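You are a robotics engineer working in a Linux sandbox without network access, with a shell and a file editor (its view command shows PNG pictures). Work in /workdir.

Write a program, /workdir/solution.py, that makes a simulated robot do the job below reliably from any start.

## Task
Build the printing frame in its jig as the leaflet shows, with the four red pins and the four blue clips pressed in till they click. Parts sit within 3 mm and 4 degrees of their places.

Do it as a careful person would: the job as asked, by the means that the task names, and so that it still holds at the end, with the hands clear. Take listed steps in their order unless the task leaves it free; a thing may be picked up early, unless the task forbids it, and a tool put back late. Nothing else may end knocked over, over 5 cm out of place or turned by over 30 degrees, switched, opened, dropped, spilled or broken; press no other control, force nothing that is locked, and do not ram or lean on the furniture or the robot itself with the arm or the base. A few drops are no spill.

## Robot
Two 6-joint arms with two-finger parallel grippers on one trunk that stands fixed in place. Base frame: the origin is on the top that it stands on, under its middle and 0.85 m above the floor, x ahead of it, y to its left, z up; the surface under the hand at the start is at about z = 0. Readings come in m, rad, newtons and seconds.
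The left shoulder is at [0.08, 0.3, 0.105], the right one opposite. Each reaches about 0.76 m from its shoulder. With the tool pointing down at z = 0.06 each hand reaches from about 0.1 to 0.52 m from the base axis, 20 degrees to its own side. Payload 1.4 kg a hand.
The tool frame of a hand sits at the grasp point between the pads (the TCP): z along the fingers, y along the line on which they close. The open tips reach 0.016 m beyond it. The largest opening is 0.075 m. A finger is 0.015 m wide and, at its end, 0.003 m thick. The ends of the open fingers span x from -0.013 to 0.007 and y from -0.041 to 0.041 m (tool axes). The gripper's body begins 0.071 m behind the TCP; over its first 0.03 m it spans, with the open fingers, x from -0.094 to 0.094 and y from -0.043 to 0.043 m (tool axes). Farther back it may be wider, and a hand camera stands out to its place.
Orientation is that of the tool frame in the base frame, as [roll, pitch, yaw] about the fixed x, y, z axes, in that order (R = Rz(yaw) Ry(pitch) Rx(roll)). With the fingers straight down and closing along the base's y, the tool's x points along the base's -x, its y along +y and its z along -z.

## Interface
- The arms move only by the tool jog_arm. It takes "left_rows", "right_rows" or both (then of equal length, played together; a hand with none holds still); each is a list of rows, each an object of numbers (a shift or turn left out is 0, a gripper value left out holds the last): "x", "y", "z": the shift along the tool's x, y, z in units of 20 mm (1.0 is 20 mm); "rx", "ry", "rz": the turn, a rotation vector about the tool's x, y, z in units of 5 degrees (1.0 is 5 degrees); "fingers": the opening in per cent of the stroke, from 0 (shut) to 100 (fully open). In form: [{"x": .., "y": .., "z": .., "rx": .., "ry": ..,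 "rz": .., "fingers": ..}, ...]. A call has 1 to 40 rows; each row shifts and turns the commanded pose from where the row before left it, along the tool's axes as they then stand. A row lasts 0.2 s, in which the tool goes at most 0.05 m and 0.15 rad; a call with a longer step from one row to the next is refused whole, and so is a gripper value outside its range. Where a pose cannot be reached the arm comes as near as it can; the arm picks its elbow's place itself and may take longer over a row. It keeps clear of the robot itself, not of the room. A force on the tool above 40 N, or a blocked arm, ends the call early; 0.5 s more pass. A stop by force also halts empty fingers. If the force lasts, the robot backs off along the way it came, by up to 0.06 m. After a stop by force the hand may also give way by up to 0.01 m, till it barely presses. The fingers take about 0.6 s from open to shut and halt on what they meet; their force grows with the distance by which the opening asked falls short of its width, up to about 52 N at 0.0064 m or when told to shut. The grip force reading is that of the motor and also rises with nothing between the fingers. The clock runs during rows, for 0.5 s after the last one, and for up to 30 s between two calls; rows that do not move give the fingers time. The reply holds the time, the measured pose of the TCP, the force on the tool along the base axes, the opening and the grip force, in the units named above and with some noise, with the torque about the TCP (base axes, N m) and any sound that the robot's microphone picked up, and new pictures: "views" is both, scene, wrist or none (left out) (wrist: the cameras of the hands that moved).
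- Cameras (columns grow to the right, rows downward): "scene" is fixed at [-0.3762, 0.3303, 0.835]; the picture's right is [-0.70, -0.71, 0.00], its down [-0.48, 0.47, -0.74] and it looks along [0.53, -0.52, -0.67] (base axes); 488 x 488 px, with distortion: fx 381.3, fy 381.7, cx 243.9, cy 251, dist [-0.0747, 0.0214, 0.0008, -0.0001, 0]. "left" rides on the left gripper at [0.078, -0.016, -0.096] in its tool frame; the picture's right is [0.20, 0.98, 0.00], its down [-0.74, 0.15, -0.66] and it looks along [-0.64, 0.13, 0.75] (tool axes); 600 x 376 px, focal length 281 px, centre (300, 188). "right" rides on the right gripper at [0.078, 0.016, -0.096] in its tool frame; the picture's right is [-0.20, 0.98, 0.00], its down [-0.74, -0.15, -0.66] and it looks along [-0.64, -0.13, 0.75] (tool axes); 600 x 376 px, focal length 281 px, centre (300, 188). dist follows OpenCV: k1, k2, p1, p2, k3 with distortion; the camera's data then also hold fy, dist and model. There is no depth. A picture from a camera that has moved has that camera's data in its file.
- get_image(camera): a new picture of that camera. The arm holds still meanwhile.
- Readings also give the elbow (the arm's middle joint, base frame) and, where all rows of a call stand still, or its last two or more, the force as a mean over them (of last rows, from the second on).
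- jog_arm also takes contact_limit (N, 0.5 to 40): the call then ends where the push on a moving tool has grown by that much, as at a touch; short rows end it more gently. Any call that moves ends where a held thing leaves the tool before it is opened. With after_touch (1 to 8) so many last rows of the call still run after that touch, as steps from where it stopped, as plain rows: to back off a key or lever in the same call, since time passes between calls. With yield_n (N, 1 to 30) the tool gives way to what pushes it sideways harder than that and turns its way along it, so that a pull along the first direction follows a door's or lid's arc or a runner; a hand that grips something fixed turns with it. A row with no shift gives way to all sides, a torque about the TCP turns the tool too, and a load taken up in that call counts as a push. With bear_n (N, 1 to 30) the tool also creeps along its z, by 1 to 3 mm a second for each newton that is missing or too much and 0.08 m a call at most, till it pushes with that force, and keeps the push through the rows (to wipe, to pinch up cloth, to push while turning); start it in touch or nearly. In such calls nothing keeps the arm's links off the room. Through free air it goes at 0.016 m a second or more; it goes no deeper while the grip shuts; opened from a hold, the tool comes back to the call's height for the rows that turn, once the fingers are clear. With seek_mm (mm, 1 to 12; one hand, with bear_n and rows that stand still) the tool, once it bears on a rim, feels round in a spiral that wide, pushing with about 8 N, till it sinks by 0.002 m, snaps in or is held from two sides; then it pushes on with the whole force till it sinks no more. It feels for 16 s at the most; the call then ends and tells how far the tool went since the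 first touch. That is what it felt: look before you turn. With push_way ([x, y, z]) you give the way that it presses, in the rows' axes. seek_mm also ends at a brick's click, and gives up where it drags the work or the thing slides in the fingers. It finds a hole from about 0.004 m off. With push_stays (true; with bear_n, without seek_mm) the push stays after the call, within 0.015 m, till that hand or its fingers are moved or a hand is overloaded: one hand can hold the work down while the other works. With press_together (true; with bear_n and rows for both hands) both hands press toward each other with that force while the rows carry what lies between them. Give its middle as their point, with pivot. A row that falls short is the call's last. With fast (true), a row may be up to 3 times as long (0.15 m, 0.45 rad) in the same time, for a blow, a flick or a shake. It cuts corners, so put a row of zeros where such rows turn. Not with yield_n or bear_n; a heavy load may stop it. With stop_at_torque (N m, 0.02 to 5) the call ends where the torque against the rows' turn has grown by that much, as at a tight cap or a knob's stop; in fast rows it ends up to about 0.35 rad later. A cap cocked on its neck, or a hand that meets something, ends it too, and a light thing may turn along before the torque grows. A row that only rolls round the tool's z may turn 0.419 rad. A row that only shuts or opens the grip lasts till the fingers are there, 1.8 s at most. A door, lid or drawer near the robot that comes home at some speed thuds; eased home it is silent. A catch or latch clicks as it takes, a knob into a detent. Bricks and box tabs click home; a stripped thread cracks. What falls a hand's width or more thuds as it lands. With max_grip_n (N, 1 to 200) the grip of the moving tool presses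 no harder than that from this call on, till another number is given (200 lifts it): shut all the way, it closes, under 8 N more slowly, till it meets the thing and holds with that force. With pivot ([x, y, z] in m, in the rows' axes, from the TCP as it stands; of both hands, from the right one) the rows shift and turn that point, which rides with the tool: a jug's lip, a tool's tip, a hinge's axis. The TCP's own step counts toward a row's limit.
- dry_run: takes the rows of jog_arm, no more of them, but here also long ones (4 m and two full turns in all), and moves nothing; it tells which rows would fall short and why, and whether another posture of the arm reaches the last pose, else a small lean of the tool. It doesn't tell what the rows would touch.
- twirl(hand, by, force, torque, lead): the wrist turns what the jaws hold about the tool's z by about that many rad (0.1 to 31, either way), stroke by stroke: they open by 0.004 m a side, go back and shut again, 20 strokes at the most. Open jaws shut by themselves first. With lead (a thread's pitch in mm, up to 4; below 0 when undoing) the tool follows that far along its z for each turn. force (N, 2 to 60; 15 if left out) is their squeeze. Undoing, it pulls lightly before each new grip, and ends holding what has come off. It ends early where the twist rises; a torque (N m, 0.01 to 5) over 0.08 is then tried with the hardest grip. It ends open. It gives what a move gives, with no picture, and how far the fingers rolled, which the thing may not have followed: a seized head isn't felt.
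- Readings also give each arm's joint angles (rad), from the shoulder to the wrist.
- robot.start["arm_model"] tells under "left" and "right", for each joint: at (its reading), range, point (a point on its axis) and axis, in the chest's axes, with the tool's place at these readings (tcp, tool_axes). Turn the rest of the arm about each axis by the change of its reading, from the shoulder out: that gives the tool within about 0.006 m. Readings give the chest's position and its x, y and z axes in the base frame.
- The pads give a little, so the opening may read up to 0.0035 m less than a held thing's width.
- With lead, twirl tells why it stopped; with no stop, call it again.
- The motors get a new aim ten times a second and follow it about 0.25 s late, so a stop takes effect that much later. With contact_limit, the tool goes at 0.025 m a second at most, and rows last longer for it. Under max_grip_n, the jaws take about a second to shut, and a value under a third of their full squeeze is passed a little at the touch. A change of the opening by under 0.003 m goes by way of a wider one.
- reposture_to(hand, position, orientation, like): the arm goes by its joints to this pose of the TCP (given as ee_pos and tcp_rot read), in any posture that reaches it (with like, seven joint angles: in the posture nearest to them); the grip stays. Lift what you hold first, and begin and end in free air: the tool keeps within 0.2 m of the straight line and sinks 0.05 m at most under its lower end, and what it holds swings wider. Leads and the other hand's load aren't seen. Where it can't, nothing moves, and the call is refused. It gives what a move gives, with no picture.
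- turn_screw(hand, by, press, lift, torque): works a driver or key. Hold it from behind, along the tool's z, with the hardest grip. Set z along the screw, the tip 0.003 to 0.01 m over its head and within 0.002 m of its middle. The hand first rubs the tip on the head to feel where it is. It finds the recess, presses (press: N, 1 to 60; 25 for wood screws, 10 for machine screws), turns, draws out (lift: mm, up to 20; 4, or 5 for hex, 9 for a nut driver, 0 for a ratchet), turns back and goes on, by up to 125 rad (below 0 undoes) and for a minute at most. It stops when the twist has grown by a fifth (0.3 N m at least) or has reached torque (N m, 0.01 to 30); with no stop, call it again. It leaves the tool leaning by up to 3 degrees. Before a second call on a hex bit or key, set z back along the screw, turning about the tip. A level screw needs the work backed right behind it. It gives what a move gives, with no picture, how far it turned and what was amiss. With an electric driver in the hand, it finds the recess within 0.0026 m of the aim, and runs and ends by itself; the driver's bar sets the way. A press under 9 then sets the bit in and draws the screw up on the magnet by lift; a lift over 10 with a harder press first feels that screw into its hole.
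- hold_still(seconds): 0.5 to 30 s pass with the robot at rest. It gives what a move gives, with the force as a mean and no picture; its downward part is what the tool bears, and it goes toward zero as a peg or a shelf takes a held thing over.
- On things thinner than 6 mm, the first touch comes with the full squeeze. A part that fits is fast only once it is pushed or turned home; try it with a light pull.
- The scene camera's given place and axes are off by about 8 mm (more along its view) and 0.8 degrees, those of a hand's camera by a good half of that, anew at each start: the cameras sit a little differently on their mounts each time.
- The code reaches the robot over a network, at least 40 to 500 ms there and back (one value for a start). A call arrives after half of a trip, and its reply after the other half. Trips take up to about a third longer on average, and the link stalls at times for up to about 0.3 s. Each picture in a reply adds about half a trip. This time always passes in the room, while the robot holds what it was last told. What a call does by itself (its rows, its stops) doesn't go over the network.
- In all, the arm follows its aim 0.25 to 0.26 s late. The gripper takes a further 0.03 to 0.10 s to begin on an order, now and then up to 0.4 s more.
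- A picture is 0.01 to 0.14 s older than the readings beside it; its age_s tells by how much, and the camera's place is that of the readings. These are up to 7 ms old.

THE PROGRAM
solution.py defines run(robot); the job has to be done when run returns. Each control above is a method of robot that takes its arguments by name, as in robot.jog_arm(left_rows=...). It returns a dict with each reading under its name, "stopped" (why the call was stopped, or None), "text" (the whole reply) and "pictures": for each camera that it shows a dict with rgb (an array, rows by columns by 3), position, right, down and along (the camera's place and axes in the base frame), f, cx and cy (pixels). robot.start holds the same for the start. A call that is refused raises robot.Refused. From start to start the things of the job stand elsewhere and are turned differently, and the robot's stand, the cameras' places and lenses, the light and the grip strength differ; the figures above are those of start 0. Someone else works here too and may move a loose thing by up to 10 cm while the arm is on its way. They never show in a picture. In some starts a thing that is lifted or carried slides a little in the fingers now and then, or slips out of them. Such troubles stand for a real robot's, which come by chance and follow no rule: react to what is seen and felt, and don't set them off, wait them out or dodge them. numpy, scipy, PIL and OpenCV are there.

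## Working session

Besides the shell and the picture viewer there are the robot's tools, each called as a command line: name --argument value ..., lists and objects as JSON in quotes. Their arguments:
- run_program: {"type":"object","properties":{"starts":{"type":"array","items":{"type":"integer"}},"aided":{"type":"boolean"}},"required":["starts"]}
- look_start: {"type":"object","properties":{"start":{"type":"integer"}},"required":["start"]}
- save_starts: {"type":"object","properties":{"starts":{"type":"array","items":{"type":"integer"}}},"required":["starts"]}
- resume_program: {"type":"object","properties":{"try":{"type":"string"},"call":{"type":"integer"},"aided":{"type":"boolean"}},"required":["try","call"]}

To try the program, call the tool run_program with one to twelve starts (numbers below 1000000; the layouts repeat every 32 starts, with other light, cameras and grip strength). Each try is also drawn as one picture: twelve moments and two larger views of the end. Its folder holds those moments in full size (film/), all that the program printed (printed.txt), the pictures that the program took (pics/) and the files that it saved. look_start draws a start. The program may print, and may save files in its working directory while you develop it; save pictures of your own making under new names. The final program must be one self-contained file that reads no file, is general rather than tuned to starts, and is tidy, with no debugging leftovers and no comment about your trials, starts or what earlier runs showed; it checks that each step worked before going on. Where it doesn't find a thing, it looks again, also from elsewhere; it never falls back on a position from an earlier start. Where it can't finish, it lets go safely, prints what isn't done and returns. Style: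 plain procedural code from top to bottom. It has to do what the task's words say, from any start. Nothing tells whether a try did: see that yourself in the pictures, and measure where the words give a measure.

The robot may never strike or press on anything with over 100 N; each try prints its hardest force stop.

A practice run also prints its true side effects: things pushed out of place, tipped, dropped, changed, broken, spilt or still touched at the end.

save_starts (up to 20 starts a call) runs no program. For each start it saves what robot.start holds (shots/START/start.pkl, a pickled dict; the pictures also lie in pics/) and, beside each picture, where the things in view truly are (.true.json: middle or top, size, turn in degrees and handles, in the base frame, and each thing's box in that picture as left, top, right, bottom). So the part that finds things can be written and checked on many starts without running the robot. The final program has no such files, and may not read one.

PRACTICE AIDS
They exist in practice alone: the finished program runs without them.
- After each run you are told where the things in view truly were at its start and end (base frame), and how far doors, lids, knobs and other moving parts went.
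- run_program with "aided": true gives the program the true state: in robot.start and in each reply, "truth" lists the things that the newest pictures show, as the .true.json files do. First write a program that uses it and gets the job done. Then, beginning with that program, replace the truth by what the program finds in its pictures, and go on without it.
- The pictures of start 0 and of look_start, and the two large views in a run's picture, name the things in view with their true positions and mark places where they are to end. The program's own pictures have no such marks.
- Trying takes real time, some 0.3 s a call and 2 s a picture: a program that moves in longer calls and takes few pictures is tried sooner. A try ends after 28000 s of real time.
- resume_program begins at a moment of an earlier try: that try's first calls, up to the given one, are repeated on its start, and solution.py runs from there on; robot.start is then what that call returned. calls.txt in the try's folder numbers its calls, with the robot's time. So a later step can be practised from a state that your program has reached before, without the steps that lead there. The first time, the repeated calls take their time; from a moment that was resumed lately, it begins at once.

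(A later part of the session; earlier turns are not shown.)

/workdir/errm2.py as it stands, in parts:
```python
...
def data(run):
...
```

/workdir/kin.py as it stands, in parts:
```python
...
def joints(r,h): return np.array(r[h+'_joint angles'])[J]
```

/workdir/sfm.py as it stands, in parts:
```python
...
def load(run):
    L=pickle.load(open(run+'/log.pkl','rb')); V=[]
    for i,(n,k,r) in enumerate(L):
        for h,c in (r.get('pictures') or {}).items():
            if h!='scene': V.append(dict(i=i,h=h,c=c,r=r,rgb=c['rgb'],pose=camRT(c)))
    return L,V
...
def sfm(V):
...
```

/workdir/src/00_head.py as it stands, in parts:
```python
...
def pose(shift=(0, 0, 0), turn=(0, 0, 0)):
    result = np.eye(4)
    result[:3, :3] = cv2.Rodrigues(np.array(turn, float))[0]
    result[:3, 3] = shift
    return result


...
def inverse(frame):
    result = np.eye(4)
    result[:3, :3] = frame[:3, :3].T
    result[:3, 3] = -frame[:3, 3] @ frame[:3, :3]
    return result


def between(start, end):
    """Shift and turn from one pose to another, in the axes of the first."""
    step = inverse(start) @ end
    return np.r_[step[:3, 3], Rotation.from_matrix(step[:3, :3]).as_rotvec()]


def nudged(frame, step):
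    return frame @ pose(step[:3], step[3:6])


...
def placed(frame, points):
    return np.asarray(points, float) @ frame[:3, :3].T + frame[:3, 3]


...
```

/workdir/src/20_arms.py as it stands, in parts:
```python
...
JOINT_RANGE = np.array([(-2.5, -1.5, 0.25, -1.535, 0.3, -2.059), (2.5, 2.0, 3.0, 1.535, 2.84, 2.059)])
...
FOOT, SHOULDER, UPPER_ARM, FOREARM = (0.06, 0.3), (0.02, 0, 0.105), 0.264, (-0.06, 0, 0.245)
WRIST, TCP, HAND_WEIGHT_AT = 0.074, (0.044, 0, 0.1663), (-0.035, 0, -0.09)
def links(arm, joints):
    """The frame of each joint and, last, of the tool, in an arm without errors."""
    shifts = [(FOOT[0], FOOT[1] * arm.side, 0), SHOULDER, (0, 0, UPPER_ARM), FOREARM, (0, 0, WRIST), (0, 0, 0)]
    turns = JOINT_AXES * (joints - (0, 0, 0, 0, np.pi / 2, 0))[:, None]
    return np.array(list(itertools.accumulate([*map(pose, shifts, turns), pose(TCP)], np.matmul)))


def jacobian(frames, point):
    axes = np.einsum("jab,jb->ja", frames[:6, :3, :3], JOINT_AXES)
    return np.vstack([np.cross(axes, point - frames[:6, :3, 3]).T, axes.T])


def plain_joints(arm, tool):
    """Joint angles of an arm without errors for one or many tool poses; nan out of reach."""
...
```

```bash
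cd /workdir; export OMP_NUM_THREADS=1; cat > t2.py <<'E'
from dbg import *
import sfm,kin
for run in (0,1):
 L,V=sfm.load('runs/006_start%d'%run)
 for h,side in(('left',1),('right',-1)):
    arm=SimpleNamespace(side=side); E=[];M=[];Q=[]
    for v in V:
        if v['h']!=h: continue
        p,R=kin.pose(v['r'],h); T=np.eye(4);T[:3,:3]=R;T[:3,3]=p
        q=kin.joints(v['r'],h)*[-side,1,1,1,1,-side]; F=links(arm,q)[-1]
        if abs(between(T,F)).max()>.02: print(v['r']['text'][:900]); continue
        C=np.eye(4);C[:3,3],C[:3,:3]=v['pose']; M.append(between(T,C)); E.append(between(T,F)); Q.append(between(F,C))
    for n,A in zip(('tool-fk','tool-cam','fk-cam'),(E,M,Q)): A=np.array(A)*1000; print(h,n,A.mean(0),A.std(0))
E
python3 t2.py
```

```text
left tool-fk [ 0.0329  0.0542 -0.014   0.11   -0.0226  0.36  ] [0.237  0.2529 0.2574 1.0869 1.1262 0.8701]
left tool-cam [  78.3139  -15.9094  -96.0705 -600.0637 -488.9465 1302.8449] [0.2784 0.1869 0.1509 1.0596 0.8513 0.6497]
left fk-cam [  78.2732  -16.0023  -96.0568 -600.2035 -488.7312 1302.5435] [0.3023 0.2222 0.2421 1.1897 1.1855 0.9293]
t: 2.6
left_ee_pos: [0.3985, 0.2917, 0.1172]
left_tcp_rot: [-3.123, -0.002, -3.133]
left_force: [-0.2, -0.3, -0.4]
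left_mean force: [-0.01, -0.02, 0.09]
left_torque: [0.02, 0.0, 0.05]
left_finger_gap: 0.075
left_finger_force: 0.0
left_joint angles: [0.012, 0.433, 0.0, 1.326, 1.382, 1.552, 0.021]
left_elbow: [0.1909, 0.2981, 0.345]
right_ee_pos: [0.253, -0.6029, 0.1221]
right_tcp_rot: [-3.01, -0.028, 2.374]
right_force: [-2.9, 3.8, -1.8]
right_mean force: [-3.22, 3.41, -2.01]
right_torque: [0.03, -0.07, 0.0]
right_finger_gap: 0.075
right_finger_force: 0.3
right_joint angles: [-0.923, 0.525, 0.0, 1.18, 1.443, 1.705, -0.157]
right_elbow: [0.1519, -0.4221, 0.3331]
right joints allow a turn about the tool's z of: [2.269, -1.92]
chest position: [-0.0001, -0.0001, 0.105]
chest axes: [[1.0, 0.0, 0.0], [0.0, 1.0, 0.0], [0.0, 0.0, 1.0]]
t: 6.8
left_ee_pos: [0.3985, 0.2917, 0.1172]
left_tcp_rot: [-3.123, -0.002, -3.133]
left_force: [0.4, 0.9, -0.6]
left_mean force: [-0.24, -0.51, 0.0]
left_torque: [0.03, 0.0, -0.01]
left_finger_gap: 0.075
left_finger_force: 0.1
left_joint angles: [0.012, 0.433, 0.0, 1.326, 1.382, 1.552, 0.021]
left_elbow: [0.1909, 0.2981, 0.345]
right_ee_pos: [0.2116, -0.6114, 0.1462]
right_tcp_rot: [3.103, 0.042, 0.894]
right_force: [2.2, -3.6, 1.3]
right_mean force: [1.84, -4.05, 2.15]
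right_torque: [0.03, 0.06, 0.03]
right_finger_gap: 0.075
right_finger_force: 0.0
right_joint angles: [-1.218, 0.325, 0.0, 1.358, 1.405, 1.587, 1.026]
right_elbow: [0.096, -0.398, 0.3549]
right joints allow a turn about the tool's z of: [0.873, -3.316]
chest position: [-0.0001, -0.0001, 0.105]
chest axes: [[1.0, 0.0, 0.0], [0.0, 1.0, 0.0], [0.0, 0.0, 1.0]]
t: 8.5
left_ee_pos: [0.3985, 0.2917, 0.1172]
left_tcp_rot: [-3.123, -0.002, -3.133]
left_force: [-0.8, -0.2, -0.2]
left_mean force: [-0.17, -0.28, -0.03]
left_torque: [-0.04, 0.01, -0.02]
left_finger_gap: 0.075
left_finger_force: 0.0
left_joint angles: [0.012, 0.433, 0.0, 1.326, 1.382, 1.552, 0.021]
left_elbow: [0.1909, 0.2981, 0.345]
right_ee_pos: [0.1616, -0.575, 0.1288]
right_tcp_rot: [2.971, 0.091, 1.07]
right_force: [1.6, -3.4, 1.6]
right_mean force: [1.05, -2.24, 1.29]
right_torque: [0.08, 0.1, -0.08]
right_finger_gap: 0.075
right_finger_force: 0.0
right_joint angles: [-1.354, 0.031, 0.0, 1.78, 1.15, 1.501, 0.716]
right_elbow: [0.0659, -0.327, 0.3689]
right joints allow a turn about the tool's z of: [1.396, -2.967]
chest position: [-0.0001, -0.0001, 0.105]
chest axes: [[1.0, 0.0, 0.0], [0.0, 1.0, 0.0], [0.0, 0.0, 1.0]]
t: 11.7
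left_ee_pos: [0.3985, 0.2918, 0.1172]
left_tcp_rot: [-3.123, -0.002, -3.133]
left_force: [0.1, 0.3, 1.1]
left_mean force: [0.29, -0.13, -0.13]
left_torque: [0.03, -0.03, -0.03]
left_finger_gap: 0.075
left_finger_force: 0.1
left_joint angles: [0.012, 0.433, 0.0, 1.326, 1.382, 1.552, 0.021]
left_elbow: [0.1909, 0.2981, 0.345]
right_ee_pos: [0.4245, -0.5635, 0.1454]
right_tcp_rot: [2.886, 0.101, 1.525]
right_force: [-4.6, 4.0, -2.6]
right_mean force: [-4.11, 3.71, -2.99]
right_torque: [-0.1, 0.01, -0.02]
right_finger_gap: 0.075
right_finger_force: 0.1
right_joint angles: [-0.733, 0.595, 0.0, 0.986, 1.302, 1.485, 0.881]
right_elbow: [0.1851, -0.4121, 0.324]
right joints allow a turn about the tool's z of: [1.047, -2.967]
chest position: [-0.0001, -0.0001, 0.105]
chest axes: [[1.0, 0.0, 0.0], [0.0, 1.0, 0.0], [0.0, 0.0, 1.0]]
t: 15.2
left_ee_pos: [0.3985, 0.2917, 0.1172]
left_tcp_rot: [-3.123, -0.002, -3.133]
left_force: [-0.8, -0.9, -0.3]
left_mean force: [-0.01, 0.18, -0.2]
left_torque: [0.0, -0.01, -0.01]
left_finger_gap: 0.075
left_finger_force: 0.1
left_joint angles: [0.012, 0.433, 0.0, 1.326, 1.382, 1.552, 0.021]
left_elbow: [0.1909, 0.2981, 0.345]
right_ee_pos: [0.3639, -0.5527, 0.1189]
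right_tcp_rot: [-3.021, 0.199, 2.618]
right_force: [3.5, -3.6, 2.2]
right_mean force: [3.49, -3.24, 1.54]
right_torque: [0.08, 0.0, -0.04]
right_finger_gap: 0.075
right_finger_force: 0.1
right_joint angles: [-0.641, 0.454, 0.0, 1.281, 1.196, 1.667, -0.115]
right_elbow: [0.1689, -0.3811, 0.342]
right joints allow a turn about the tool's z of: [2.269, -1.92]
chest position: [-0.0001, -0.0001, 0.105]
chest axes: [[1.0, 0.0, 0.0], [0.0, 1.0, 0.0], [0.0, 0.0, 1.0]]
t: 17.6
left_ee_pos: [0.3985, 0.2917, 0.1172]
left_tcp_rot: [-3.123, -0.002, -3.133]
left_force: [0.1, 0.6, 0.4]
left_mean force: [0.12, -0.05, 0.1]
left_torque: [0.0, -0.02, -0.01]
left_finger_gap: 0.075
left_finger_force: 0.1
left_joint angles: [0.012, 0.433, 0.0, 1.326, 1.382, 1.552, 0.021]
left_elbow: [0.1909, 0.2981, 0.345]
right_ee_pos: [0.1884, -0.5133, 0.1205]
right_tcp_rot: [3.074, -0.161, 2.269]
right_force: [1.7, -2.2, 0.5]
right_mean force: [1.75, -2.75, 0.7]
right_torque: [-0.12, 0.03, -0.09]
right_finger_gap: 0.075
right_finger_force: 0.1
right_joint angles: [-1.03, 0.23, 0.0, 1.627, 1.454, 1.529, -0.155]
right_elbow: [0.101, -0.369, 0.3621]
right joints allow a turn about the tool's z of: [2.269, -1.92]
chest position: [-0.0001, -0.0001, 0.105]
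chest axes: [[1.0, 0.0, 0.0], [0.0, 1.0, 0.0], [0.0, 0.0, 1.0]]
t: 20.8
left_ee_pos: [0.3985, 0.2918, 0.1172]
left_tcp_rot: [-3.123, -0.002, -3.133]
left_force: [-1.0, -0.6, -0.5]
left_mean force: [-0.02, -0.02, 0.15]
left_torque: [0.0, -0.02, 0.01]
left_finger_gap: 0.075
left_finger_force: 0.0
left_joint angles: [0.012, 0.433, 0.0, 1.326, 1.382, 1.552, 0.021]
left_elbow: [0.1909, 0.2981, 0.345]
right_ee_pos: [0.451, -0.5001, 0.1217]
right_tcp_rot: [3.093, 0.207, 2.028]
right_force: [-4.9, 2.5, -2.6]
right_mean force: [-4.87, 2.73, -1.85]
right_torque: [0.09, 0.03, 0.04]
right_finger_gap: 0.075
right_finger_force: 0.0
right_joint angles: [-0.499, 0.651, 0.0, 0.955, 1.337, 1.649, 0.602]
right_elbow: [0.2179, -0.3859, 0.3151]
right joints allow a turn about the tool's z of: [1.396, -2.793]
chest position: [-0.0001, -0.0001, 0.105]
chest axes: [[1.0, 0.0, 0.0], [0.0, 1.0, 0.0], [0.0, 0.0, 1.0]]
t: 23.4
left_ee_pos: [0.3985, 0.2917, 0.1172]
left_tcp_rot: [-3.123, -0.002, -3.133]
left_force: [-0.1, -0.5, -0.8]
left_mean force: [0.04, 0.04, -0.05]
left_torque: [-0.01, 0.0, 0.04]
left_finger_gap: 0.075
left_finger_force: 0.1
left_joint angles: [0.012, 0.433, 0.0, 1.326, 1.382, 1.552, 0.021]
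left_elbow: [0.1909, 0.2981, 0.345]
right_ee_pos: [0.3734, -0.4966, 0.1175]
right_tcp_rot: [3.087, 0.012, 2.679]
right_force: [3.6, -1.6, 1.3]
right_mean force: [4.36, -2.0, 1.0]
right_torque: [-0.05, -0.03, -0.05]
right_finger_gap: 0.075
right_finger_force: 0.0
right_joint angles: [-0.572, 0.565, 0.0, 1.126, 1.443, 1.517, -0.11]
right_elbow: [0.1961, -0.387, 0.3278]
right joints allow a turn about the tool's z of: [2.269, -1.92]
chest position: [-0.0001, -0.0001, 0.105]
chest axes: [[1.0, 0.0, 0.0], [0.0, 1.0, 0.0], [0.0, 0.0, 1.0]]
t: 28.3
left_ee_pos: [0.3985, 0.2917, 0.1172]
left_tcp_rot: [-3.123, -0.002, -3.133]
left_force: [-0.6, 0.5, -0.3]
left_mean force: [-0.06, 0.06, -0.21]
left_torque: [0.0, 0.0, 0.02]
left_finger_gap: 0.075
left_finger_force: 0.0
left_joint angles: [0.012, 0.433, 0.0, 1.326, 1.382, 1.552, 0.021]
left_elbow: [0.1909, 0.2981, 0.345]
right_ee_pos: [0.1849, -0.4415, 0.1215]
right_tcp_rot: [-3.088, 0.058, 2.117]
right_force: [0.3, -0.3, 1.8]
right_mean force: [1.75, -1.28, 1.51]
right_torque: [0.09, 0.01, 0.07]
right_finger_gap: 0.075
right_finger_force: 0.2
right_joint angles: [-0.834, -0.195, 0.0, 2.009, 1.283, 1.635, 0.19]
right_elbow: [0.0389, -0.277, 0.3641]
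right joints allow a turn about the tool's z of: [1.92, -2.443]
chest position: [-0.0001, -0.0001, 0.105]
chest axes: [[1.0, 0.0, 0.0], [0.0, 1.0, 0.0], [0.0, 0.0, 1.0]]
t: 32.7
left_ee_pos: [0.3985, 0.2918, 0.1172]
left_tcp_rot: [-3.123, -0.002, -3.133]
left_force: [-1.1, 0.0, 0.3]
left_mean force: [0.1, -0.13, 0.08]
left_torque: [-0.01, 0.02, 0.0]
left_finger_gap: 0.075
left_finger_force: 0.1
left_joint angles: [0.012, 0.433, 0.0, 1.326, 1.382, 1.552, 0.021]
left_elbow: [0.1909, 0.2981, 0.345]
right_ee_pos: [0.3634, -0.4046, 0.105]
right_tcp_rot: [-3.094, -0.09, -2.62]
right_force: [-5.0, -0.4, -2.2]
right_mean force: [-4.1, 0.48, -1.64]
right_torque: [0.03, -0.13, -0.08]
right_finger_gap: 0.075
right_finger_force: 0.2
right_joint angles: [-0.192, 0.34, 0.0, 1.524, 1.314, 1.665, -0.716]
right_elbow: [0.166, -0.321, 0.354]
right joints allow a turn about the tool's z of: [2.967, -1.222]
chest position: [-0.0001, -0.0001, 0.105]
chest axes: [[1.0, 0.0, 0.0], [0.0, 1.0, 0.0], [0.0, 0.0, 1.0]]
t: 37.2
left_ee_pos: [0.3985, 0.2918, 0.1172]
left_tcp_rot: [-3.123, -0.002, -3.133]
left_force: [-0.3, -0.5, 0.0]
left_mean force: [0.02, -0.2, -0.06]
left_torque: [0.0, 0.02, -0.02]
left_finger_gap: 0.075
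left_finger_force: 0.0
left_joint angles: [0.012, 0.433, 0.0, 1.326, 1.382, 1.552, 0.021]
left_elbow: [0.1909, 0.2981, 0.345]
right_ee_pos: [0.2519, -0.3986, 0.1645]
right_tcp_rot: [2.908, 0.024, 2.103]
right_force: [2.3, -0.7, 2.0]
right_mean force: [2.11, -1.13, 1.34]
right_torque: [-0.06, -0.01, 0.03]
right_finger_gap: 0.075
right_finger_force: 0.0
right_joint angles: [-0.705, -0.161, 0.0, 1.831, 1.37, 1.36, 0.342]
right_elbow: [0.0431, -0.2858, 0.3659]
right joints allow a turn about the tool's z of: [1.745, -2.618]
chest position: [-0.0001, -0.0001, 0.105]
chest axes: [[1.0, 0.0, 0.0], [0.0, 1.0, 0.0], [0.0, 0.0, 1.0]]
t: 42.2
left_ee_pos: [0.3985, 0.2918, 0.1172]
left_tcp_rot: [-3.123, -0.002, -3.133]
left_force: [0.2, 0.6, -0.3]
left_mean force: [-0.53, -0.05, 0.14]
left_torque: [-0.05, 0.03, -0.01]
left_finger_gap: 0.075
left_finger_force: 0.2
left_joint angles: [0.012, 0.433, 0.0, 1.326, 1.382, 1.552, 0.021]
left_elbow: [0.1909, 0.2981, 0.345]
right_ee_pos: [0.2601, -0.3532, 0.1267]
right_tcp_rot: [3.136, 0.014, -2.274]
right_force: [2.9, -0.1, 1.0]
right_mean force: [2.31, -0.85, 1.53]
right_torque: [0.03, 0.07, -0.03]
right_finger_gap: 0.075
right_finger_force: 0.2
right_joint angles: [-0.096, -0.168, 0.0, 1.969, 1.335, 1.557, -0.965]
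right_elbow: [0.0361, -0.2979, 0.3651]
right joints allow a turn about the tool's z of: [3.316, -1.047]
chest position: [-0.0001, -0.0001, 0.105]
chest axes: [[1.0, 0.0, 0.0], [0.0, 1.0, 0.0], [0.0, 0.0, 1.0]]
t: 44.0
left_ee_pos: [0.3985, 0.2918, 0.1172]
left_tcp_rot: [-3.123, -0.002, -3.133]
left_force: [0.3, 0.8, 0.9]
left_mean force: [-0.46, -0.14, -0.03]
left_torque: [0.01, 0.01, -0.02]
left_finger_gap: 0.075
left_finger_force: 0.1
left_joint angles: [0.012, 0.433, 0.0, 1.326, 1.382, 1.552, 0.021]
left_elbow: [0.1909, 0.2981, 0.345]
right_ee_pos: [0.3039, -0.3144, 0.116]
right_tcp_rot: [3.025, -0.141, -2.485]
right_force: [-3.5, -0.3, -1.4]
right_mean force: [-3.02, -0.86, -1.8]
right_torque: [0.07, -0.05, 0.03]
right_finger_gap: 0.075
right_finger_force: 0.0
right_joint angles: [0.037, 0.192, 0.0, 1.689, 1.442, 1.557, -0.613]
right_elbow: [0.131, -0.2971, 0.3639]
right joints allow a turn about the tool's z of: [2.793, -1.396]
chest position: [-0.0001, -0.0001, 0.105]
chest axes: [[1.0, 0.0, 0.0], [0.0, 1.0, 0.0], [0.0, 0.0, 1.0]]
t: 46.2
left_ee_pos: [0.3985, 0.2918, 0.1172]
left_tcp_rot: [-3.123, -0.002, -3.133]
left_force: [0.6, 0.7, -0.4]
left_mean force: [0.18, -0.07, -0.39]
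left_torque: [0.01, -0.04, -0.01]
left_finger_gap: 0.075
left_finger_force: 0.0
left_joint angles: [0.012, 0.433, 0.0, 1.326, 1.382, 1.552, 0.021]
left_elbow: [0.1909, 0.2981, 0.345]
right_ee_pos: [0.3284, -0.3076, 0.1341]
right_tcp_rot: [3.082, 0.068, -2.039]
right_force: [0.3, -0.4, -1.3]
right_mean force: [0.06, -0.9, -1.45]
right_torque: [-0.02, 0.09, -0.06]
right_finger_gap: 0.075
right_finger_force: 0.1
right_joint angles: [0.059, 0.082, 0.0, 1.695, 1.382, 1.484, -1.047]
right_elbow: [0.101, -0.2979, 0.3681]
right joints allow a turn about the tool's z of: [3.316, -0.873]
chest position: [-0.0001, -0.0001, 0.105]
chest axes: [[1.0, 0.0, 0.0], [0.0, 1.0, 0.0], [0.0, 0.0, 1.0]]
t: 50.1
left_ee_pos: [0.3985, 0.2918, 0.1172]
left_tcp_rot: [-3.123, -0.002, -3.133]
left_force: [0.4, 0.1, 0.7]
left_mean force: [0.04, -0.27, 0.21]
left_torque: [-0.02, 0.03, 0.02]
left_finger_gap: 0.075
left_finger_force: 0.0
left_joint angles: [0.012, 0.433, 0.0, 1.326, 1.382, 1.552, 0.021]
left_elbow: [0.1909, 0.2981, 0.345]
right_ee_pos: [0.2876, -0.3023, 0.1332]
right_tcp_rot: [-3.063, 0.168, 2.983]
right_force: [3.0, 0.5, 0.8]
right_mean force: [2.53, 1.02, 1.65]
right_torque: [0.02, 0.06, 0.06]
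right_finger_gap: 0.075
right_finger_force: 0.0
right_joint angles: [0.033, -0.143, 0.0, 1.911, 1.223, 1.679, 0.19]
right_elbow: [0.042, -0.3012, 0.3659]
right joints allow a turn about the tool's z of: [1.92, -2.443]
chest position: [-0.0001, -0.0001, 0.105]
chest axes: [[1.0, 0.0, 0.0], [0.0, 1.0, 0.0], [0.0, 0.0, 1.0]]
t: 52.1
left_ee_pos: [0.3985, 0.2918, 0.1172]
left_tcp_rot: [-3.123, -0.002, -3.133]
left_force: [0.0, 0.5, -0.1]
left_mean force: [-0.06, 0.08, -0.11]
left_torque: [0.02, 0.01, 0.03]
left_finger_gap: 0.075
left_finger_force: 0.0
left_joint angles: [0.012, 0.433, 0.0, 1.326, 1.382, 1.552, 0.021]
left_elbow: [0.1909, 0.2981, 0.345]
right_ee_pos: [0.237, -0.2624, 0.1181]
right_tcp_rot: [2.939, 0.173, -3.032]
right_force: [1.6, 0.6, 0.7]
right_mean force: [1.95, 0.63, 1.8]
right_torque: [-0.05, 0.08, -0.04]
right_finger_gap: 0.075
right_finger_force: 0.1
right_joint angles: [0.031, -0.339, 0.0, 2.129, 1.196, 1.354, -0.08]
right_elbow: [-0.0082, -0.302, 0.354]
right joints allow a turn about the tool's z of: [2.443, -2.094]
chest position: [-0.0001, -0.0001, 0.105]
chest axes: [[1.0, 0.0, 0.0], [0.0, 1.0, 0.0], [0.0, 0.0, 1.0]]
t: 54.3
left_ee_pos: [0.3985, 0.2918, 0.1172]
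left_tcp_rot: [-3.123, -0.002, -3.133]
left_force: [-0.2, -0.6, -0.5]
left_mean force: [-0.29, 0.07, -0.17]
left_torque: [0.0, 0.0, 0.0]
left_finger_gap: 0.075
left_finger_force: 0.1
left_joint angles: [0.012, 0.433, 0.0, 1.326, 1.382, 1.552, 0.021]
left_elbow: [0.1909, 0.2981, 0.345]
right_ee_pos: [0.3798, -0.2565, 0.1429]
right_tcp_rot: [-3.126, 0.248, 2.857]
right_force: [-3.3, -1.3, -2.6]
right_mean force: [-2.97, -0.99, -1.66]
right_torque: [0.04, 0.04, 0.03]
right_finger_gap: 0.075
right_finger_force: 0.0
right_joint angles: [0.14, 0.145, 0.0, 1.583, 1.194, 1.686, 0.414]
right_elbow: [0.1169, -0.2921, 0.3659]
right joints allow a turn about the tool's z of: [1.571, -2.618]
chest position: [-0.0001, -0.0001, 0.105]
chest axes: [[1.0, 0.0, 0.0], [0.0, 1.0, 0.0], [0.0, 0.0, 1.0]]
t: 58.1
left_ee_pos: [0.3985, 0.2918, 0.1172]
left_tcp_rot: [-3.123, -0.002, -3.133]
left_force: [-0.2, -0.9, 0.0]
left_mean force: [0.05, -0.07, 0.07]
left_torque: [-0.03, 0.0, -0.03]
left_finger_gap: 0.075
left_finger_force: 0.1
left_joint angles: [0.012, 0.433, 0.0, 1.326, 1.382, 1.552, 0.021]
left_elbow: [0.1909, 0.2981, 0.345]
right_ee_pos: [0.3366, -0.2576, 0.1651]
right_tcp_rot: [-2.997, 0.115, -2.136]
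< truncated lines 390-1934 >
..., -0.1636, 0.1091]
right_tcp_rot: [-2.949, -0.077, -1.721]
right_force: [2.9, 2.1, 1.5]
right_mean force: [3.24, 1.65, 1.14]
right_torque: [0.0, 0.05, -0.05]
right_finger_gap: 0.0751
right_finger_force: 0.1
right_joint angles: [0.644, 0.195, 0.0, 1.702, 1.164, 1.761, -0.792]
right_elbow: [0.1169, -0.257, 0.3639]
right joints allow a turn about the tool's z of: [2.967, -1.222]
chest position: [0.0002, -0.0, 0.1051]
chest axes: [[1.0, 0.0, 0.0], [0.0, 1.0, 0.0], [0.0, 0.0, 1.0]]
t: 123.5
left_ee_pos: [0.3988, 0.2923, 0.12]
left_tcp_rot: [-3.122, 0.0, -3.136]
left_force: [-0.5, 0.1, -0.9]
left_mean force: [-0.08, -0.06, -0.06]
left_torque: [0.0, 0.03, -0.02]
left_finger_gap: 0.0751
left_finger_force: 0.1
left_joint angles: [0.01, 0.435, 0.0, 1.314, 1.393, 1.552, 0.017]
left_elbow: [0.191, 0.2981, 0.3442]
right_ee_pos: [0.2852, -0.1852, 0.1262]
right_tcp_rot: [2.967, 0.035, -2.042]
right_force: [3.0, 2.4, 1.0]
right_mean force: [2.29, 1.9, 1.09]
right_torque: [-0.09, 0.04, 0.0]
right_finger_gap: 0.0751
right_finger_force: 0.1
right_joint angles: [0.468, 0.129, 0.0, 1.688, 1.4, 1.408, -0.641]
right_elbow: [0.1082, -0.2762, 0.367]
right joints allow a turn about the tool's z of: [2.967, -1.396]
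chest position: [0.0002, -0.0, 0.1051]
chest axes: [[1.0, 0.0, 0.0], [0.0, 1.0, 0.0], [0.0, 0.0, 1.0]]
t: 126.0
left_ee_pos: [0.3988, 0.2923, 0.12]
left_tcp_rot: [-3.122, 0.0, -3.136]
left_force: [0.7, -0.4, 0.4]
left_mean force: [0.17, -0.44, 0.04]
left_torque: [0.01, 0.01, 0.0]
left_finger_gap: 0.0751
left_finger_force: 0.1
left_joint angles: [0.01, 0.435, 0.0, 1.314, 1.393, 1.552, 0.017]
left_elbow: [0.191, 0.2981, 0.3442]
right_ee_pos: [0.3746, -0.2286, 0.156]
right_tcp_rot: [3.13, 0.072, -2.594]
right_force: [-3.8, -0.3, -2.5]
right_mean force: [-3.7, -0.77, -2.59]
right_torque: [0.08, -0.05, 0.01]
right_finger_gap: 0.0751
right_finger_force: 0.1
right_joint angles: [0.246, 0.309, 0.0, 1.333, 1.435, 1.538, -0.302]
right_elbow: [0.1568, -0.275, 0.3562]
right joints allow a turn about the tool's z of: [2.443, -1.745]
chest position: [0.0002, -0.0, 0.1051]
chest axes: [[1.0, 0.0, 0.0], [0.0, 1.0, 0.0], [0.0, 0.0, 1.0]]
t: 127.5
left_ee_pos: [0.3988, 0.2923, 0.12]
left_tcp_rot: [-3.122, 0.0, -3.136]
left_force: [-0.3, 0.3, -0.3]
left_mean force: [-0.49, -0.08, 0.04]
left_torque: [0.0, 0.04, 0.01]
left_finger_gap: 0.0751
left_finger_force: 0.0
left_joint angles: [0.01, 0.435, 0.0, 1.314, 1.393, 1.552, 0.017]
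left_elbow: [0.191, 0.2981, 0.3442]
right_ee_pos: [0.395, -0.2648, 0.1512]
right_tcp_rot: [-3.063, 0.091, -2.749]
right_force: [-3.2, -0.6, -1.3]
right_mean force: [-3.29, -0.67, -1.45]
right_torque: [0.04, 0.09, 0.02]
right_finger_gap: 0.0751
right_finger_force: 0.1
right_joint angles: [0.162, 0.326, 0.0, 1.33, 1.379, 1.627, -0.23]
right_elbow: [0.163, -0.283, 0.355]
right joints allow a turn about the tool's z of: [2.269, -1.92]
chest position: [0.0002, -0.0, 0.1051]
chest axes: [[1.0, 0.0, 0.0], [0.0, 1.0, 0.0], [0.0, 0.0, 1.0]]
t: 130.2
left_ee_pos: [0.3988, 0.2923, 0.12]
left_tcp_rot: [-3.122, 0.0, -3.136]
left_force: [-0.1, 0.2, 0.7]
left_mean force: [0.07, -0.06, 0.19]
left_torque: [-0.03, -0.02, 0.04]
left_finger_gap: 0.0751
left_finger_force: 0.1
left_joint angles: [0.01, 0.435, 0.0, 1.314, 1.393, 1.552, 0.017]
left_elbow: [0.191, 0.2981, 0.3442]
right_ee_pos: [0.4453, -0.2959, 0.1147]
right_tcp_rot: [-3.021, 0.12, 2.805]
right_force: [-5.9, -0.7, -2.3]
right_mean force: [-5.07, -0.21, -2.06]
right_torque: [0.06, -0.06, 0.03]
right_finger_gap: 0.0751
right_finger_force: 0.0
right_joint angles: [0.037, 0.555, 0.0, 1.145, 1.374, 1.728, 0.377]
right_elbow: [0.2188, -0.2939, 0.329]
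right joints allow a turn about the tool's z of: [1.571, -2.443]
chest position: [0.0002, -0.0, 0.1051]
chest axes: [[1.0, 0.0, 0.0], [0.0, 1.0, 0.0], [0.0, 0.0, 1.0]]
t: 132.7
left_ee_pos: [0.3988, 0.2923, 0.12]
left_tcp_rot: [-3.122, 0.0, -3.136]
left_force: [0.9, 0.5, -0.9]
left_mean force: [0.07, 0.17, -0.1]
left_torque: [0.0, 0.02, 0.03]
left_finger_gap: 0.0751
left_finger_force: 0.0
left_joint angles: [0.01, 0.435, 0.0, 1.314, 1.393, 1.552, 0.017]
left_elbow: [0.191, 0.2981, 0.3442]
right_ee_pos: [0.332, -0.3097, 0.1006]
right_tcp_rot: [3.017, 0.115, 2.269]
right_force: [2.8, -0.6, 0.9]
right_mean force: [2.69, 0.12, 1.03]
right_torque: [-0.02, 0.09, 0.0]
right_finger_gap: 0.0751
right_finger_force: 0.0
right_joint angles: [-0.152, -0.03, 0.0, 1.946, 1.058, 1.553, 0.714]
right_elbow: [0.0719, -0.302, 0.369]
right joints allow a turn about the tool's z of: [1.222, -2.967]
chest position: [0.0002, -0.0, 0.1051]
chest axes: [[1.0, 0.0, 0.0], [0.0, 1.0, 0.0], [0.0, 0.0, 1.0]]
t: 136.8
left_ee_pos: [0.3988, 0.2923, 0.12]
left_tcp_rot: [-3.122, 0.0, -3.136]
left_force: [-0.4, -0.3, -0.2]
left_mean force: [0.06, 0.14, -0.24]
left_torque: [0.0, 0.04, -0.02]
left_finger_gap: 0.0751
left_finger_force: 0.1
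left_joint angles: [0.01, 0.435, 0.0, 1.314, 1.393, 1.552, 0.017]
left_elbow: [0.191, 0.2981, 0.3442]
right_ee_pos: [0.2841, -0.3636, 0.1132]
right_tcp_rot: [3.114, -0.218, -2.716]
right_force: [-3.8, -0.4, -1.4]
right_mean force: [-3.48, -0.2, -1.49]
right_torque: [0.01, -0.09, -0.07]
right_finger_gap: 0.0751
right_finger_force: 0.1
right_joint angles: [-0.117, 0.168, 0.0, 1.751, 1.426, 1.658, -0.531]
right_elbow: [0.124, -0.3071, 0.365]
right joints allow a turn about the tool's z of: [2.793, -1.571]
chest position: [0.0002, -0.0, 0.1051]
chest axes: [[1.0, 0.0, 0.0], [0.0, 1.0, 0.0], [0.0, 0.0, 1.0]]
t: 139.9
left_ee_pos: [0.3988, 0.2923, 0.12]
left_tcp_rot: [-3.122, 0.0, -3.136]
left_force: [-0.2, -0.4, 0.1]
left_mean force: [-0.11, 0.25, 0.09]
left_torque: [0.02, -0.01, 0.0]
left_finger_gap: 0.0751
left_finger_force: 0.0
left_joint angles: [0.01, 0.435, 0.0, 1.314, 1.393, 1.552, 0.017]
left_elbow: [0.191, 0.2981, 0.3442]
right_ee_pos: [0.2375, -0.3557, 0.16]
right_tcp_rot: [3.108, 0.101, 2.794]
right_force: [3.2, 0.3, 1.8]
right_mean force: [1.98, 0.18, 1.81]
right_torque: [-0.01, 0.09, 0.04]
right_finger_gap: 0.0751
right_finger_force: 0.0
right_joint angles: [-0.337, -0.243, 0.0, 1.885, 1.396, 1.538, 0.01]
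right_elbow: [0.019, -0.2861, 0.361]
right joints allow a turn about the tool's z of: [2.269, -2.269]
chest position: [0.0002, -0.0, 0.1051]
chest axes: [[1.0, 0.0, 0.0], [0.0, 1.0, 0.0], [0.0, 0.0, 1.0]]
t: 145.3
left_ee_pos: [0.3988, 0.2923, 0.12]
left_tcp_rot: [-3.122, 0.0, -3.136]
left_force: [0.6, -0.4, -0.7]
left_mean force: [0.15, 0.1, 0.14]
left_torque: [-0.01, -0.04, -0.01]
left_finger_gap: 0.0751
left_finger_force: 0.1
left_joint angles: [0.01, 0.435, 0.0, 1.314, 1.393, 1.552, 0.017]
left_elbow: [0.191, 0.2981, 0.3442]
right_ee_pos: [0.2626, -0.4286, 0.1152]
right_tcp_rot: [3.056, 0.072, -3.047]
right_force: [0.0, 0.4, 0.9]
right_mean force: [0.32, 0.64, 1.05]
right_torque: [-0.01, 0.08, 0.04]
right_finger_gap: 0.0751
right_finger_force: 0.1
right_joint angles: [-0.534, 0.007, 0.0, 1.85, 1.278, 1.459, -0.632]
right_elbow: [0.079, -0.3109, 0.369]
right joints allow a turn about the tool's z of: [2.793, -1.396]
chest position: [0.0002, -0.0, 0.1051]
chest axes: [[1.0, 0.0, 0.0], [0.0, 1.0, 0.0], [0.0, 0.0, 1.0]]
t: 150.5
left_ee_pos: [0.3988, 0.2923, 0.12]
left_tcp_rot: [-3.122, 0.0, -3.134]
left_force: [0.5, -0.1, 0.1]
left_mean force: [-0.26, -0.23, -0.1]
left_torque: [0.06, -0.03, -0.01]
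left_finger_gap: 0.0751
left_finger_force: 0.0
left_joint angles: [0.01, 0.435, 0.0, 1.314, 1.393, 1.552, 0.017]
left_elbow: [0.191, 0.2981, 0.3442]
right_ee_pos: [0.2092, -0.4228, 0.1562]
right_tcp_rot: [3.052, 0.126, 1.347]
right_force: [1.5, -1.1, 2.5]
right_mean force: [1.89, -1.19, 1.36]
right_torque: [0.0, -0.07, 0.04]
right_finger_gap: 0.0751
right_finger_force: 0.0
right_joint angles: [-0.831, -0.335, 0.0, 1.967, 1.365, 1.623, 0.955]
right_elbow: [0.0149, -0.251, 0.3541]
right joints allow a turn about the tool's z of: [1.047, -3.491]
chest position: [0.0002, -0.0, 0.1051]
chest axes: [[1.0, 0.0, 0.0], [0.0, 1.0, 0.0], [0.0, 0.0, 1.0]]
t: 154.6
left_ee_pos: [0.3988, 0.2923, 0.12]
left_tcp_rot: [-3.122, 0.0, -3.136]
left_force: [-0.3, -0.4, -0.2]
left_mean force: [-0.24, -0.25, 0.19]
left_torque: [0.01, 0.0, 0.02]
left_finger_gap: 0.0751
left_finger_force: 0.2
left_joint angles: [0.01, 0.435, 0.0, 1.314, 1.393, 1.552, 0.017]
left_elbow: [0.191, 0.2981, 0.3442]
right_ee_pos: [0.2517, -0.4742, 0.1492]
right_tcp_rot: [-3.07, 0.138, 2.737]
right_force: [-2.3, 1.5, -1.7]
right_mean force: [-2.36, 1.05, -1.74]
right_torque: [0.0, 0.09, -0.09]
right_finger_gap: 0.0751
right_finger_force: 0.1
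right_joint angles: [-0.672, -0.026, 0.0, 1.742, 1.274, 1.604, -0.265]
right_elbow: [0.07, -0.3079, 0.369]
right joints allow a turn about the tool's z of: [2.443, -1.745]
chest position: [0.0002, -0.0, 0.1051]
chest axes: [[1.0, 0.0, 0.0], [0.0, 1.0, 0.0], [0.0, 0.0, 1.0]]
t: 158.1
left_ee_pos: [0.3988, 0.2923, 0.12]
left_tcp_rot: [-3.122, 0.0, -3.135]
left_force: [0.3, 0.1, 0.5]
left_mean force: [0.23, 0.16, 0.2]
left_torque: [-0.01, 0.0, -0.01]
left_finger_gap: 0.0751
left_finger_force: 0.1
left_joint angles: [0.01, 0.435, 0.0, 1.314, 1.393, 1.552, 0.017]
left_elbow: [0.191, 0.2981, 0.3442]
right_ee_pos: [0.3181, -0.4848, 0.144]
right_tcp_rot: [3.033, -0.091, 1.747]
right_force: [-2.5, 2.9, -2.5]
right_mean force: [-2.39, 2.83, -2.07]
right_torque: [-0.07, 0.0, 0.07]
right_finger_gap: 0.0751
right_finger_force: 0.0
right_joint angles: [-0.775, 0.311, 0.0, 1.412, 1.429, 1.429, 0.623]
right_elbow: [0.132, -0.3699, 0.356]
right joints allow a turn about the tool's z of: [1.396, -2.793]
chest position: [0.0002, -0.0, 0.1051]
chest axes: [[1.0, 0.0, 0.0], [0.0, 1.0, 0.0], [0.0, 0.0, 1.0]]
t: 160.2
left_ee_pos: [0.3988, 0.2924, 0.12]
left_tcp_rot: [-3.122, 0.0, -3.135]
left_force: [0.2, -0.2, -0.5]
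left_mean force: [-0.04, 0.25, 0.29]
left_torque: [-0.01, 0.01, 0.0]
left_finger_gap: 0.0751
left_finger_force: 0.1
left_joint angles: [0.01, 0.435, 0.0, 1.314, 1.393, 1.552, 0.017]
left_elbow: [0.191, 0.2987, 0.3441]
right_ee_pos: [0.4452, -0.498, 0.1251]
right_tcp_rot: [2.958, 0.066, 2.156]
right_force: [-4.5, 3.3, -2.9]
right_mean force: [-4.67, 3.32, -2.9]
right_torque: [-0.02, -0.05, -0.03]
right_finger_gap: 0.0751
right_finger_force: 0.0
right_joint angles: [-0.571, 0.723, 0.0, 0.843, 1.442, 1.429, 0.421]
right_elbow: [0.224, -0.405, 0.3031]
right joints allow a turn about the tool's z of: [1.571, -2.443]
chest position: [0.0002, -0.0, 0.1051]
chest axes: [[1.0, 0.0, 0.0], [0.0, 1.0, 0.0], [0.0, 0.0, 1.0]]
t: 163.7
left_ee_pos: [0.3988, 0.2923, 0.12]
left_tcp_rot: [-3.122, 0.0, -3.135]
left_force: [0.4, 0.8, -0.7]
left_mean force: [-0.07, -0.34, 0.14]
left_torque: [-0.01, -0.02, 0.01]
left_finger_gap: 0.0751
left_finger_force: 0.0
left_joint angles: [0.01, 0.435, 0.0, 1.314, 1.393, 1.552, 0.017]
left_elbow: [0.191, 0.298, 0.3443]
right_ee_pos: [0.1662, -0.5667, 0.1586]
right_tcp_rot: [-3.117, 0.059, 1.248]
right_force: [2.1, -3.2, 1.0]
right_mean force: [1.23, -3.42, 1.91]
right_torque: [0.07, -0.01, 0.04]
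right_finger_gap: 0.0751
right_finger_force: 0.0
right_joint angles: [-1.253, 0.168, 0.0, 1.501, 1.44, 1.625, 0.642]
right_elbow: [0.0801, -0.3612, 0.3652]
right joints allow a turn about the tool's z of: [1.396, -2.793]
chest position: [0.0002, -0.0, 0.1051]
chest axes: [[1.0, 0.0, 0.0], [0.0, 1.0, 0.0], [0.0, 0.0, 1.0]]
t: 168.4
left_ee_pos: [0.3988, 0.2924, 0.12]
left_tcp_rot: [-3.122, 0.0, -3.135]
left_force: [-0.3, 0.3, -0.6]
left_mean force: [-0.1, 0.1, -0.13]
left_torque: [0.04, 0.0, -0.02]
left_finger_gap: 0.0751
left_finger_force: 0.1
left_joint angles: [0.01, 0.435, 0.0, 1.314, 1.393, 1.552, 0.017]
left_elbow: [0.1909, 0.2989, 0.344]
right_ee_pos: [0.2461, -0.5528, 0.1342]
right_tcp_rot: [-3.051, 0.035, 2.977]
right_force: [-0.8, -0.3, 1.1]
right_mean force: [0.3, -0.43, 0.94]
right_torque: [0.05, 0.08, -0.06]
right_finger_gap: 0.0751
right_finger_force: 0.1
right_joint angles: [-0.824, 0.208, 0.0, 1.557, 1.293, 1.621, -0.66]
right_elbow: [0.1109, -0.355, 0.3629]
right joints allow a turn about the tool's z of: [2.793, -1.396]
chest position: [0.0002, -0.0, 0.1051]
chest axes: [[1.0, 0.0, 0.0], [0.0, 1.0, 0.0], [0.0, 0.0, 1.0]]
t: 172.5
left_ee_pos: [0.3988, 0.2923, 0.12]
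left_tcp_rot: [-3.122, 0.0, -3.135]
left_force: [-0.2, -0.2, 0.8]
left_mean force: [0.26, 0.12, -0.09]
left_torque: [-0.03, 0.03, 0.03]
left_finger_gap: 0.0751
left_finger_force: 0.0
left_joint angles: [0.01, 0.435, 0.0, 1.314, 1.393, 1.552, 0.017]
left_elbow: [0.191, 0.298, 0.3439]
right_ee_pos: [0.2688, -0.5706, 0.1531]
right_tcp_rot: [-3.138, 0.234, 1.622]
right_force: [-1.9, 3.6, -1.1]
right_mean force: [-2.67, 3.12, -1.96]
right_torque: [0.08, -0.01, 0.08]
right_finger_gap: 0.0751
right_finger_force: 0.1
right_joint angles: [-0.918, 0.236, 0.0, 1.433, 1.281, 1.705, 0.588]
right_elbow: [0.1089, -0.3649, 0.362]
right joints allow a turn about the tool's z of: [1.396, -2.793]
chest position: [0.0002, -0.0, 0.1051]
chest axes: [[1.0, 0.0, 0.0], [0.0, 1.0, 0.0], [0.0, 0.0, 1.0]]
t: 174.5
left_ee_pos: [0.3988, 0.2923, 0.12]
left_tcp_rot: [-3.123, 0.0, -3.136]
left_force: [0.5, -0.8, 0.0]
left_mean force: [-0.3, -0.14, 0.03]
left_torque: [0.03, 0.04, 0.01]
left_finger_gap: 0.0751
left_finger_force: 0.0
left_joint angles: [0.01, 0.435, 0.0, 1.314, 1.393, 1.552, 0.017]
left_elbow: [0.191, 0.298, 0.3439]
right_ee_pos: [0.1838, -0.6238, 0.1079]
right_tcp_rot: [3.119, -0.057, 1.726]
right_force: [-2.2, 4.4, -2.3]
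right_mean force: [-1.97, 4.23, -1.72]
right_torque: [-0.05, 0.05, -0.05]
right_finger_gap: 0.0751
right_finger_force: 0.1
right_joint angles: [-1.243, 0.517, 0.0, 1.25, 1.428, 1.539, 0.173]
right_elbow: [0.1091, -0.443, 0.3339]
right joints allow a turn about the tool's z of: [1.92, -2.269]
chest position: [0.0002, -0.0, 0.1051]
chest axes: [[1.0, 0.0, 0.0], [0.0, 1.0, 0.0], [0.0, 0.0, 1.0]]
t: 177.2
left_ee_pos: [0.3988, 0.2924, 0.12]
left_tcp_rot: [-3.122, 0.0, -3.135]
left_force: [-0.1, 0.3, -0.8]
left_mean force: [-0.2, -0.17, -0.04]
left_torque: [-0.01, 0.01, -0.03]
left_finger_gap: 0.0751
left_finger_force: 0.0
left_joint angles: [0.01, 0.435, 0.0, 1.314, 1.393, 1.552, 0.017]
left_elbow: [0.191, 0.2991, 0.344]
right_ee_pos: [0.2512, -0.5475, 0.1255]
right_tcp_rot: [3.115, -0.031, 2.416]
right_force: [2.6, -2.9, 1.3]
right_mean force: [2.52, -3.48, 1.83]
right_torque: [0.08, -0.02, -0.01]
right_finger_gap: 0.0
right_finger_force: 39.6
right_joint angles: [-0.901, 0.358, 0.0, 1.405, 1.414, 1.55, -0.175]
right_elbow: [0.13, -0.3881, 0.3521]
right joints allow a turn about the tool's z of: [2.269, -1.92]
chest position: [0.0002, -0.0, 0.1051]
chest axes: [[1.0, 0.0, 0.0], [0.0, 1.0, 0.0], [0.0, 0.0, 1.0]]
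right tool-fk [-0.2716  0.0997  0.0565 -1.0896 -1.9471 -0.659 ] [ 1.5737  1.8062  0.354  11.0819  7.9707  0.7591]
right tool-cam [  78.1423   15.802   -95.4785 -514.7747 -632.5849 1687.8632] [0.0972 0.2009 0.1113 0.5721 1.1192 0.6025]
right fk-cam [  78.2133   15.8653  -95.6937 -512.1453 -632.2799 1688.3466] [ 0.7141  0.792   0.8305 15.121   3.4225  2.773 ]
```

```bash
cd /workdir; export OMP_NUM_THREADS=1; cat >> src/20_arms.py <<'E'


def joint_room(joints):
    """How far the tightest joint is from the end of its range; below zero where it cannot be."""
    room = np.minimum(joints - JOINT_RANGE[0], JOINT_RANGE[1] - joints).min(-1)
    return np.nan_to_num(room, nan=-1.0)


# What the readings miss, as usual value and spread: the foot's pose, the joints' zeros, their sag
# per metre of the hand's lever, their play, and the camera's pose on its mount.
AT_FOOT, ZERO, SAG, PLAY, MOUNT = (slice(k, k + 6) for k in range(0, 30, 6))
USUAL_ERRORS = np.array([0, 0, 0, 0, 0, 0, 0, 0, 0, 0, 0, 0, 0, 17, 11, 105, 53, 0,
                         -2.7, -1.2, 0, -1.3, -2.8, -1.8, 0, 0, 0, 0, 0, 0]) * 1e-3
ERROR_SPREAD = np.array([3, 3, 3, 10, 15, 1, 12, 15, 20, 45, 45, 45, 0.1, 8, 8, 25, 20, 10,
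                         0.7, 0.7, 0.7, 1, 1, 1, 3, 3, 7, 6, 6, 6]) * 1e-3


def joint_errors(arm, errors, joints, way):
    frames = links(arm, joints)
    lever = -jacobian(frames, placed(frames[-1], HAND_WEIGHT_AT))[2]
    return errors[ZERO] + errors[SAG] * lever + errors[PLAY] * way


def foot_error(arm, errors):
    foot = pose((FOOT[0], FOOT[1] * arm.side, 0))
    return nudged(foot, errors[AT_FOOT]) @ inverse(foot)


def true_tool(arm, errors, joints, way):
    """Where the tool is at these readings; way tells how each joint last turned."""
    return foot_error(arm, errors) @ links(arm, joints + joint_errors(arm, errors, joints, way))[-1]


def tool_of(arm):
    return true_tool(arm, arm.errors, arm.joints, arm.way)


def joints_for(arm, tool):
    """The readings at which the tool truly is at this pose, but for sag and play."""
    return plain_joints(arm, inverse(foot_error(arm, arm.errors)) @ tool) - arm.errors[ZERO]
E
cat > t2.py <<'E'
from dbg import *
import errm2,sfm,kin
from scipy.optimize import least_squares
for run in (0,1,2):
  for h,(a,D) in errm2.data('runs/006_start%d'%run).items():
    arm=SimpleNamespace(side=1 if h=='left' else -1); Z=[]
    sg=np.array([-1,1,1,1,1,-1]) if h=='left' else np.array([1,1,1,1,-1,1])
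    def M(p,R): T=np.eye(4);T[:3,:3]=R;T[:3,3]=p;return T
    mount=inverse(M(D[0]['p'],D[0]['R']))@M(D[0]['pc'],D[0]['Rc'])
    for d in D: Z.append((plain_joints(arm,M(d['p'],d['R'])),d['sg']*sg,d['P'],d['Rt']))
    sp=ERROR_SPREAD*3; sp[[0,1,5]]=.03
    def res(x):
        e=USUAL_ERRORS+x[:30]*sp
        return np.array([between(nudged(true_tool(arm,e,q,w)@mount,e[MOUNT]),M((P-[.3,0,0])*(1+x[30]*.02)+[.3,0,0],R)) for q,w,P,R in Z])
    r=least_squares(lambda x:np.r_[(res(x)/([.0004]*3+[.0012]*3)).ravel(),x],np.zeros(31),max_nfev=5)
    e=(USUAL_ERRORS+r.x[:30]*sp)*1000
    print(h,(res(r.x).std(0)*1000).round(1),'scale',round(r.x[30]*.02,4))
    for s in(AT_FOOT,ZERO,SAG,PLAY,MOUNT): print('   ',e[s].round(1),end='')
    print()
E
python3 t2.py 2>&1 | grep -v plane | cut -c1-260
```

```text
right [0.3 0.3 0.3 1.5 1.  1.2] scale 0.0311
    [-10.6 -17.7   0.    2.4 -10.6  10.2]    [ 14.7  -0.9  -0.9 -49.3  10.5  40.8]    [ -0.   26.5  -7.6 112.   65.7   7.4]    [-2.9 -1.1 -0.3 -1.4 -2.9 -1.6]    [ 2.   2.5 -4.1  6.4 -0.5 -0.7]
left [0.5 0.3 0.3 1.1 1.3 1.4] scale 0.0274
    [-14.9 -17.2  -3.3   0.7 -21.7  14.9]    [ 21.4  13.6  -7.8   7.9 -22.2  74.5]    [  0.   18.8 -16.9 113.2  98.1   7.1]    [-2.9 -1.3 -0.1 -1.  -2.8 -1.8]    [ 1.4 -0.9  1.7  6.2  0.3  1.1]
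right [0.2 0.3 0.3 1.5 1.3 1. ] scale 0.0034
    [  5.9  -2.1  -4.3   0.  -13.4  -5. ]    [ -7.2   0.2  -0.5  51.7 -14.1   4.2]    [  0.   22.1  -6.4 137.1  45.2   1.7]    [-3.3 -1.2  0.1 -1.6 -2.7 -1.5]    [ 4.2 -0.8  0.9  3.2 -0.9 -3.4]
left [0.4 0.4 0.3 1.  1.6 1.3] scale 0.0018
    [ 16.    2.5  -5.    3.2 -16.6  -0.4]    [ -0.6   2.9   6.6  51.3 -50.6 -55.2]    [  0.   24.2 -38.2 145.5  78.9   3.9]    [-2.6 -1.2  0.1 -1.3 -2.7 -1.7]    [-4.2 -0.5 -2.  -3.1  1.9  3.1]
right [0.3 0.4 0.3 1.6 1.1 0.9] scale 0.0001
    [-14.9   0.2  -1.6  -2.8 -15.1  -5.2]    [ -7.5   2.9  -3.2 -26.3  11.3  28. ]    [ -0.   23.8 -13.8 131.   83.2   2.2]    [-2.5 -1.1 -0.3 -1.4 -2.9 -1.9]    [ 4.   3.  14.1  0.3  2.9  0.9]
left [0.4 0.3 0.3 1.  1.1 1.2] scale -0.0039
    [-12.1   4.6  -3.5   3.3 -16.8  -0.7]    [ -1.    3.1 -10.7 -33.2 -29.9 -15.1]    [ -0.   24.   -2.2  75.3 103.2   5. ]    [-2.4 -1.1 -0.4 -0.9 -2.9 -1.8]    [-2.2 -2.5 -1.3 -1.5  2.4  3.2]
```

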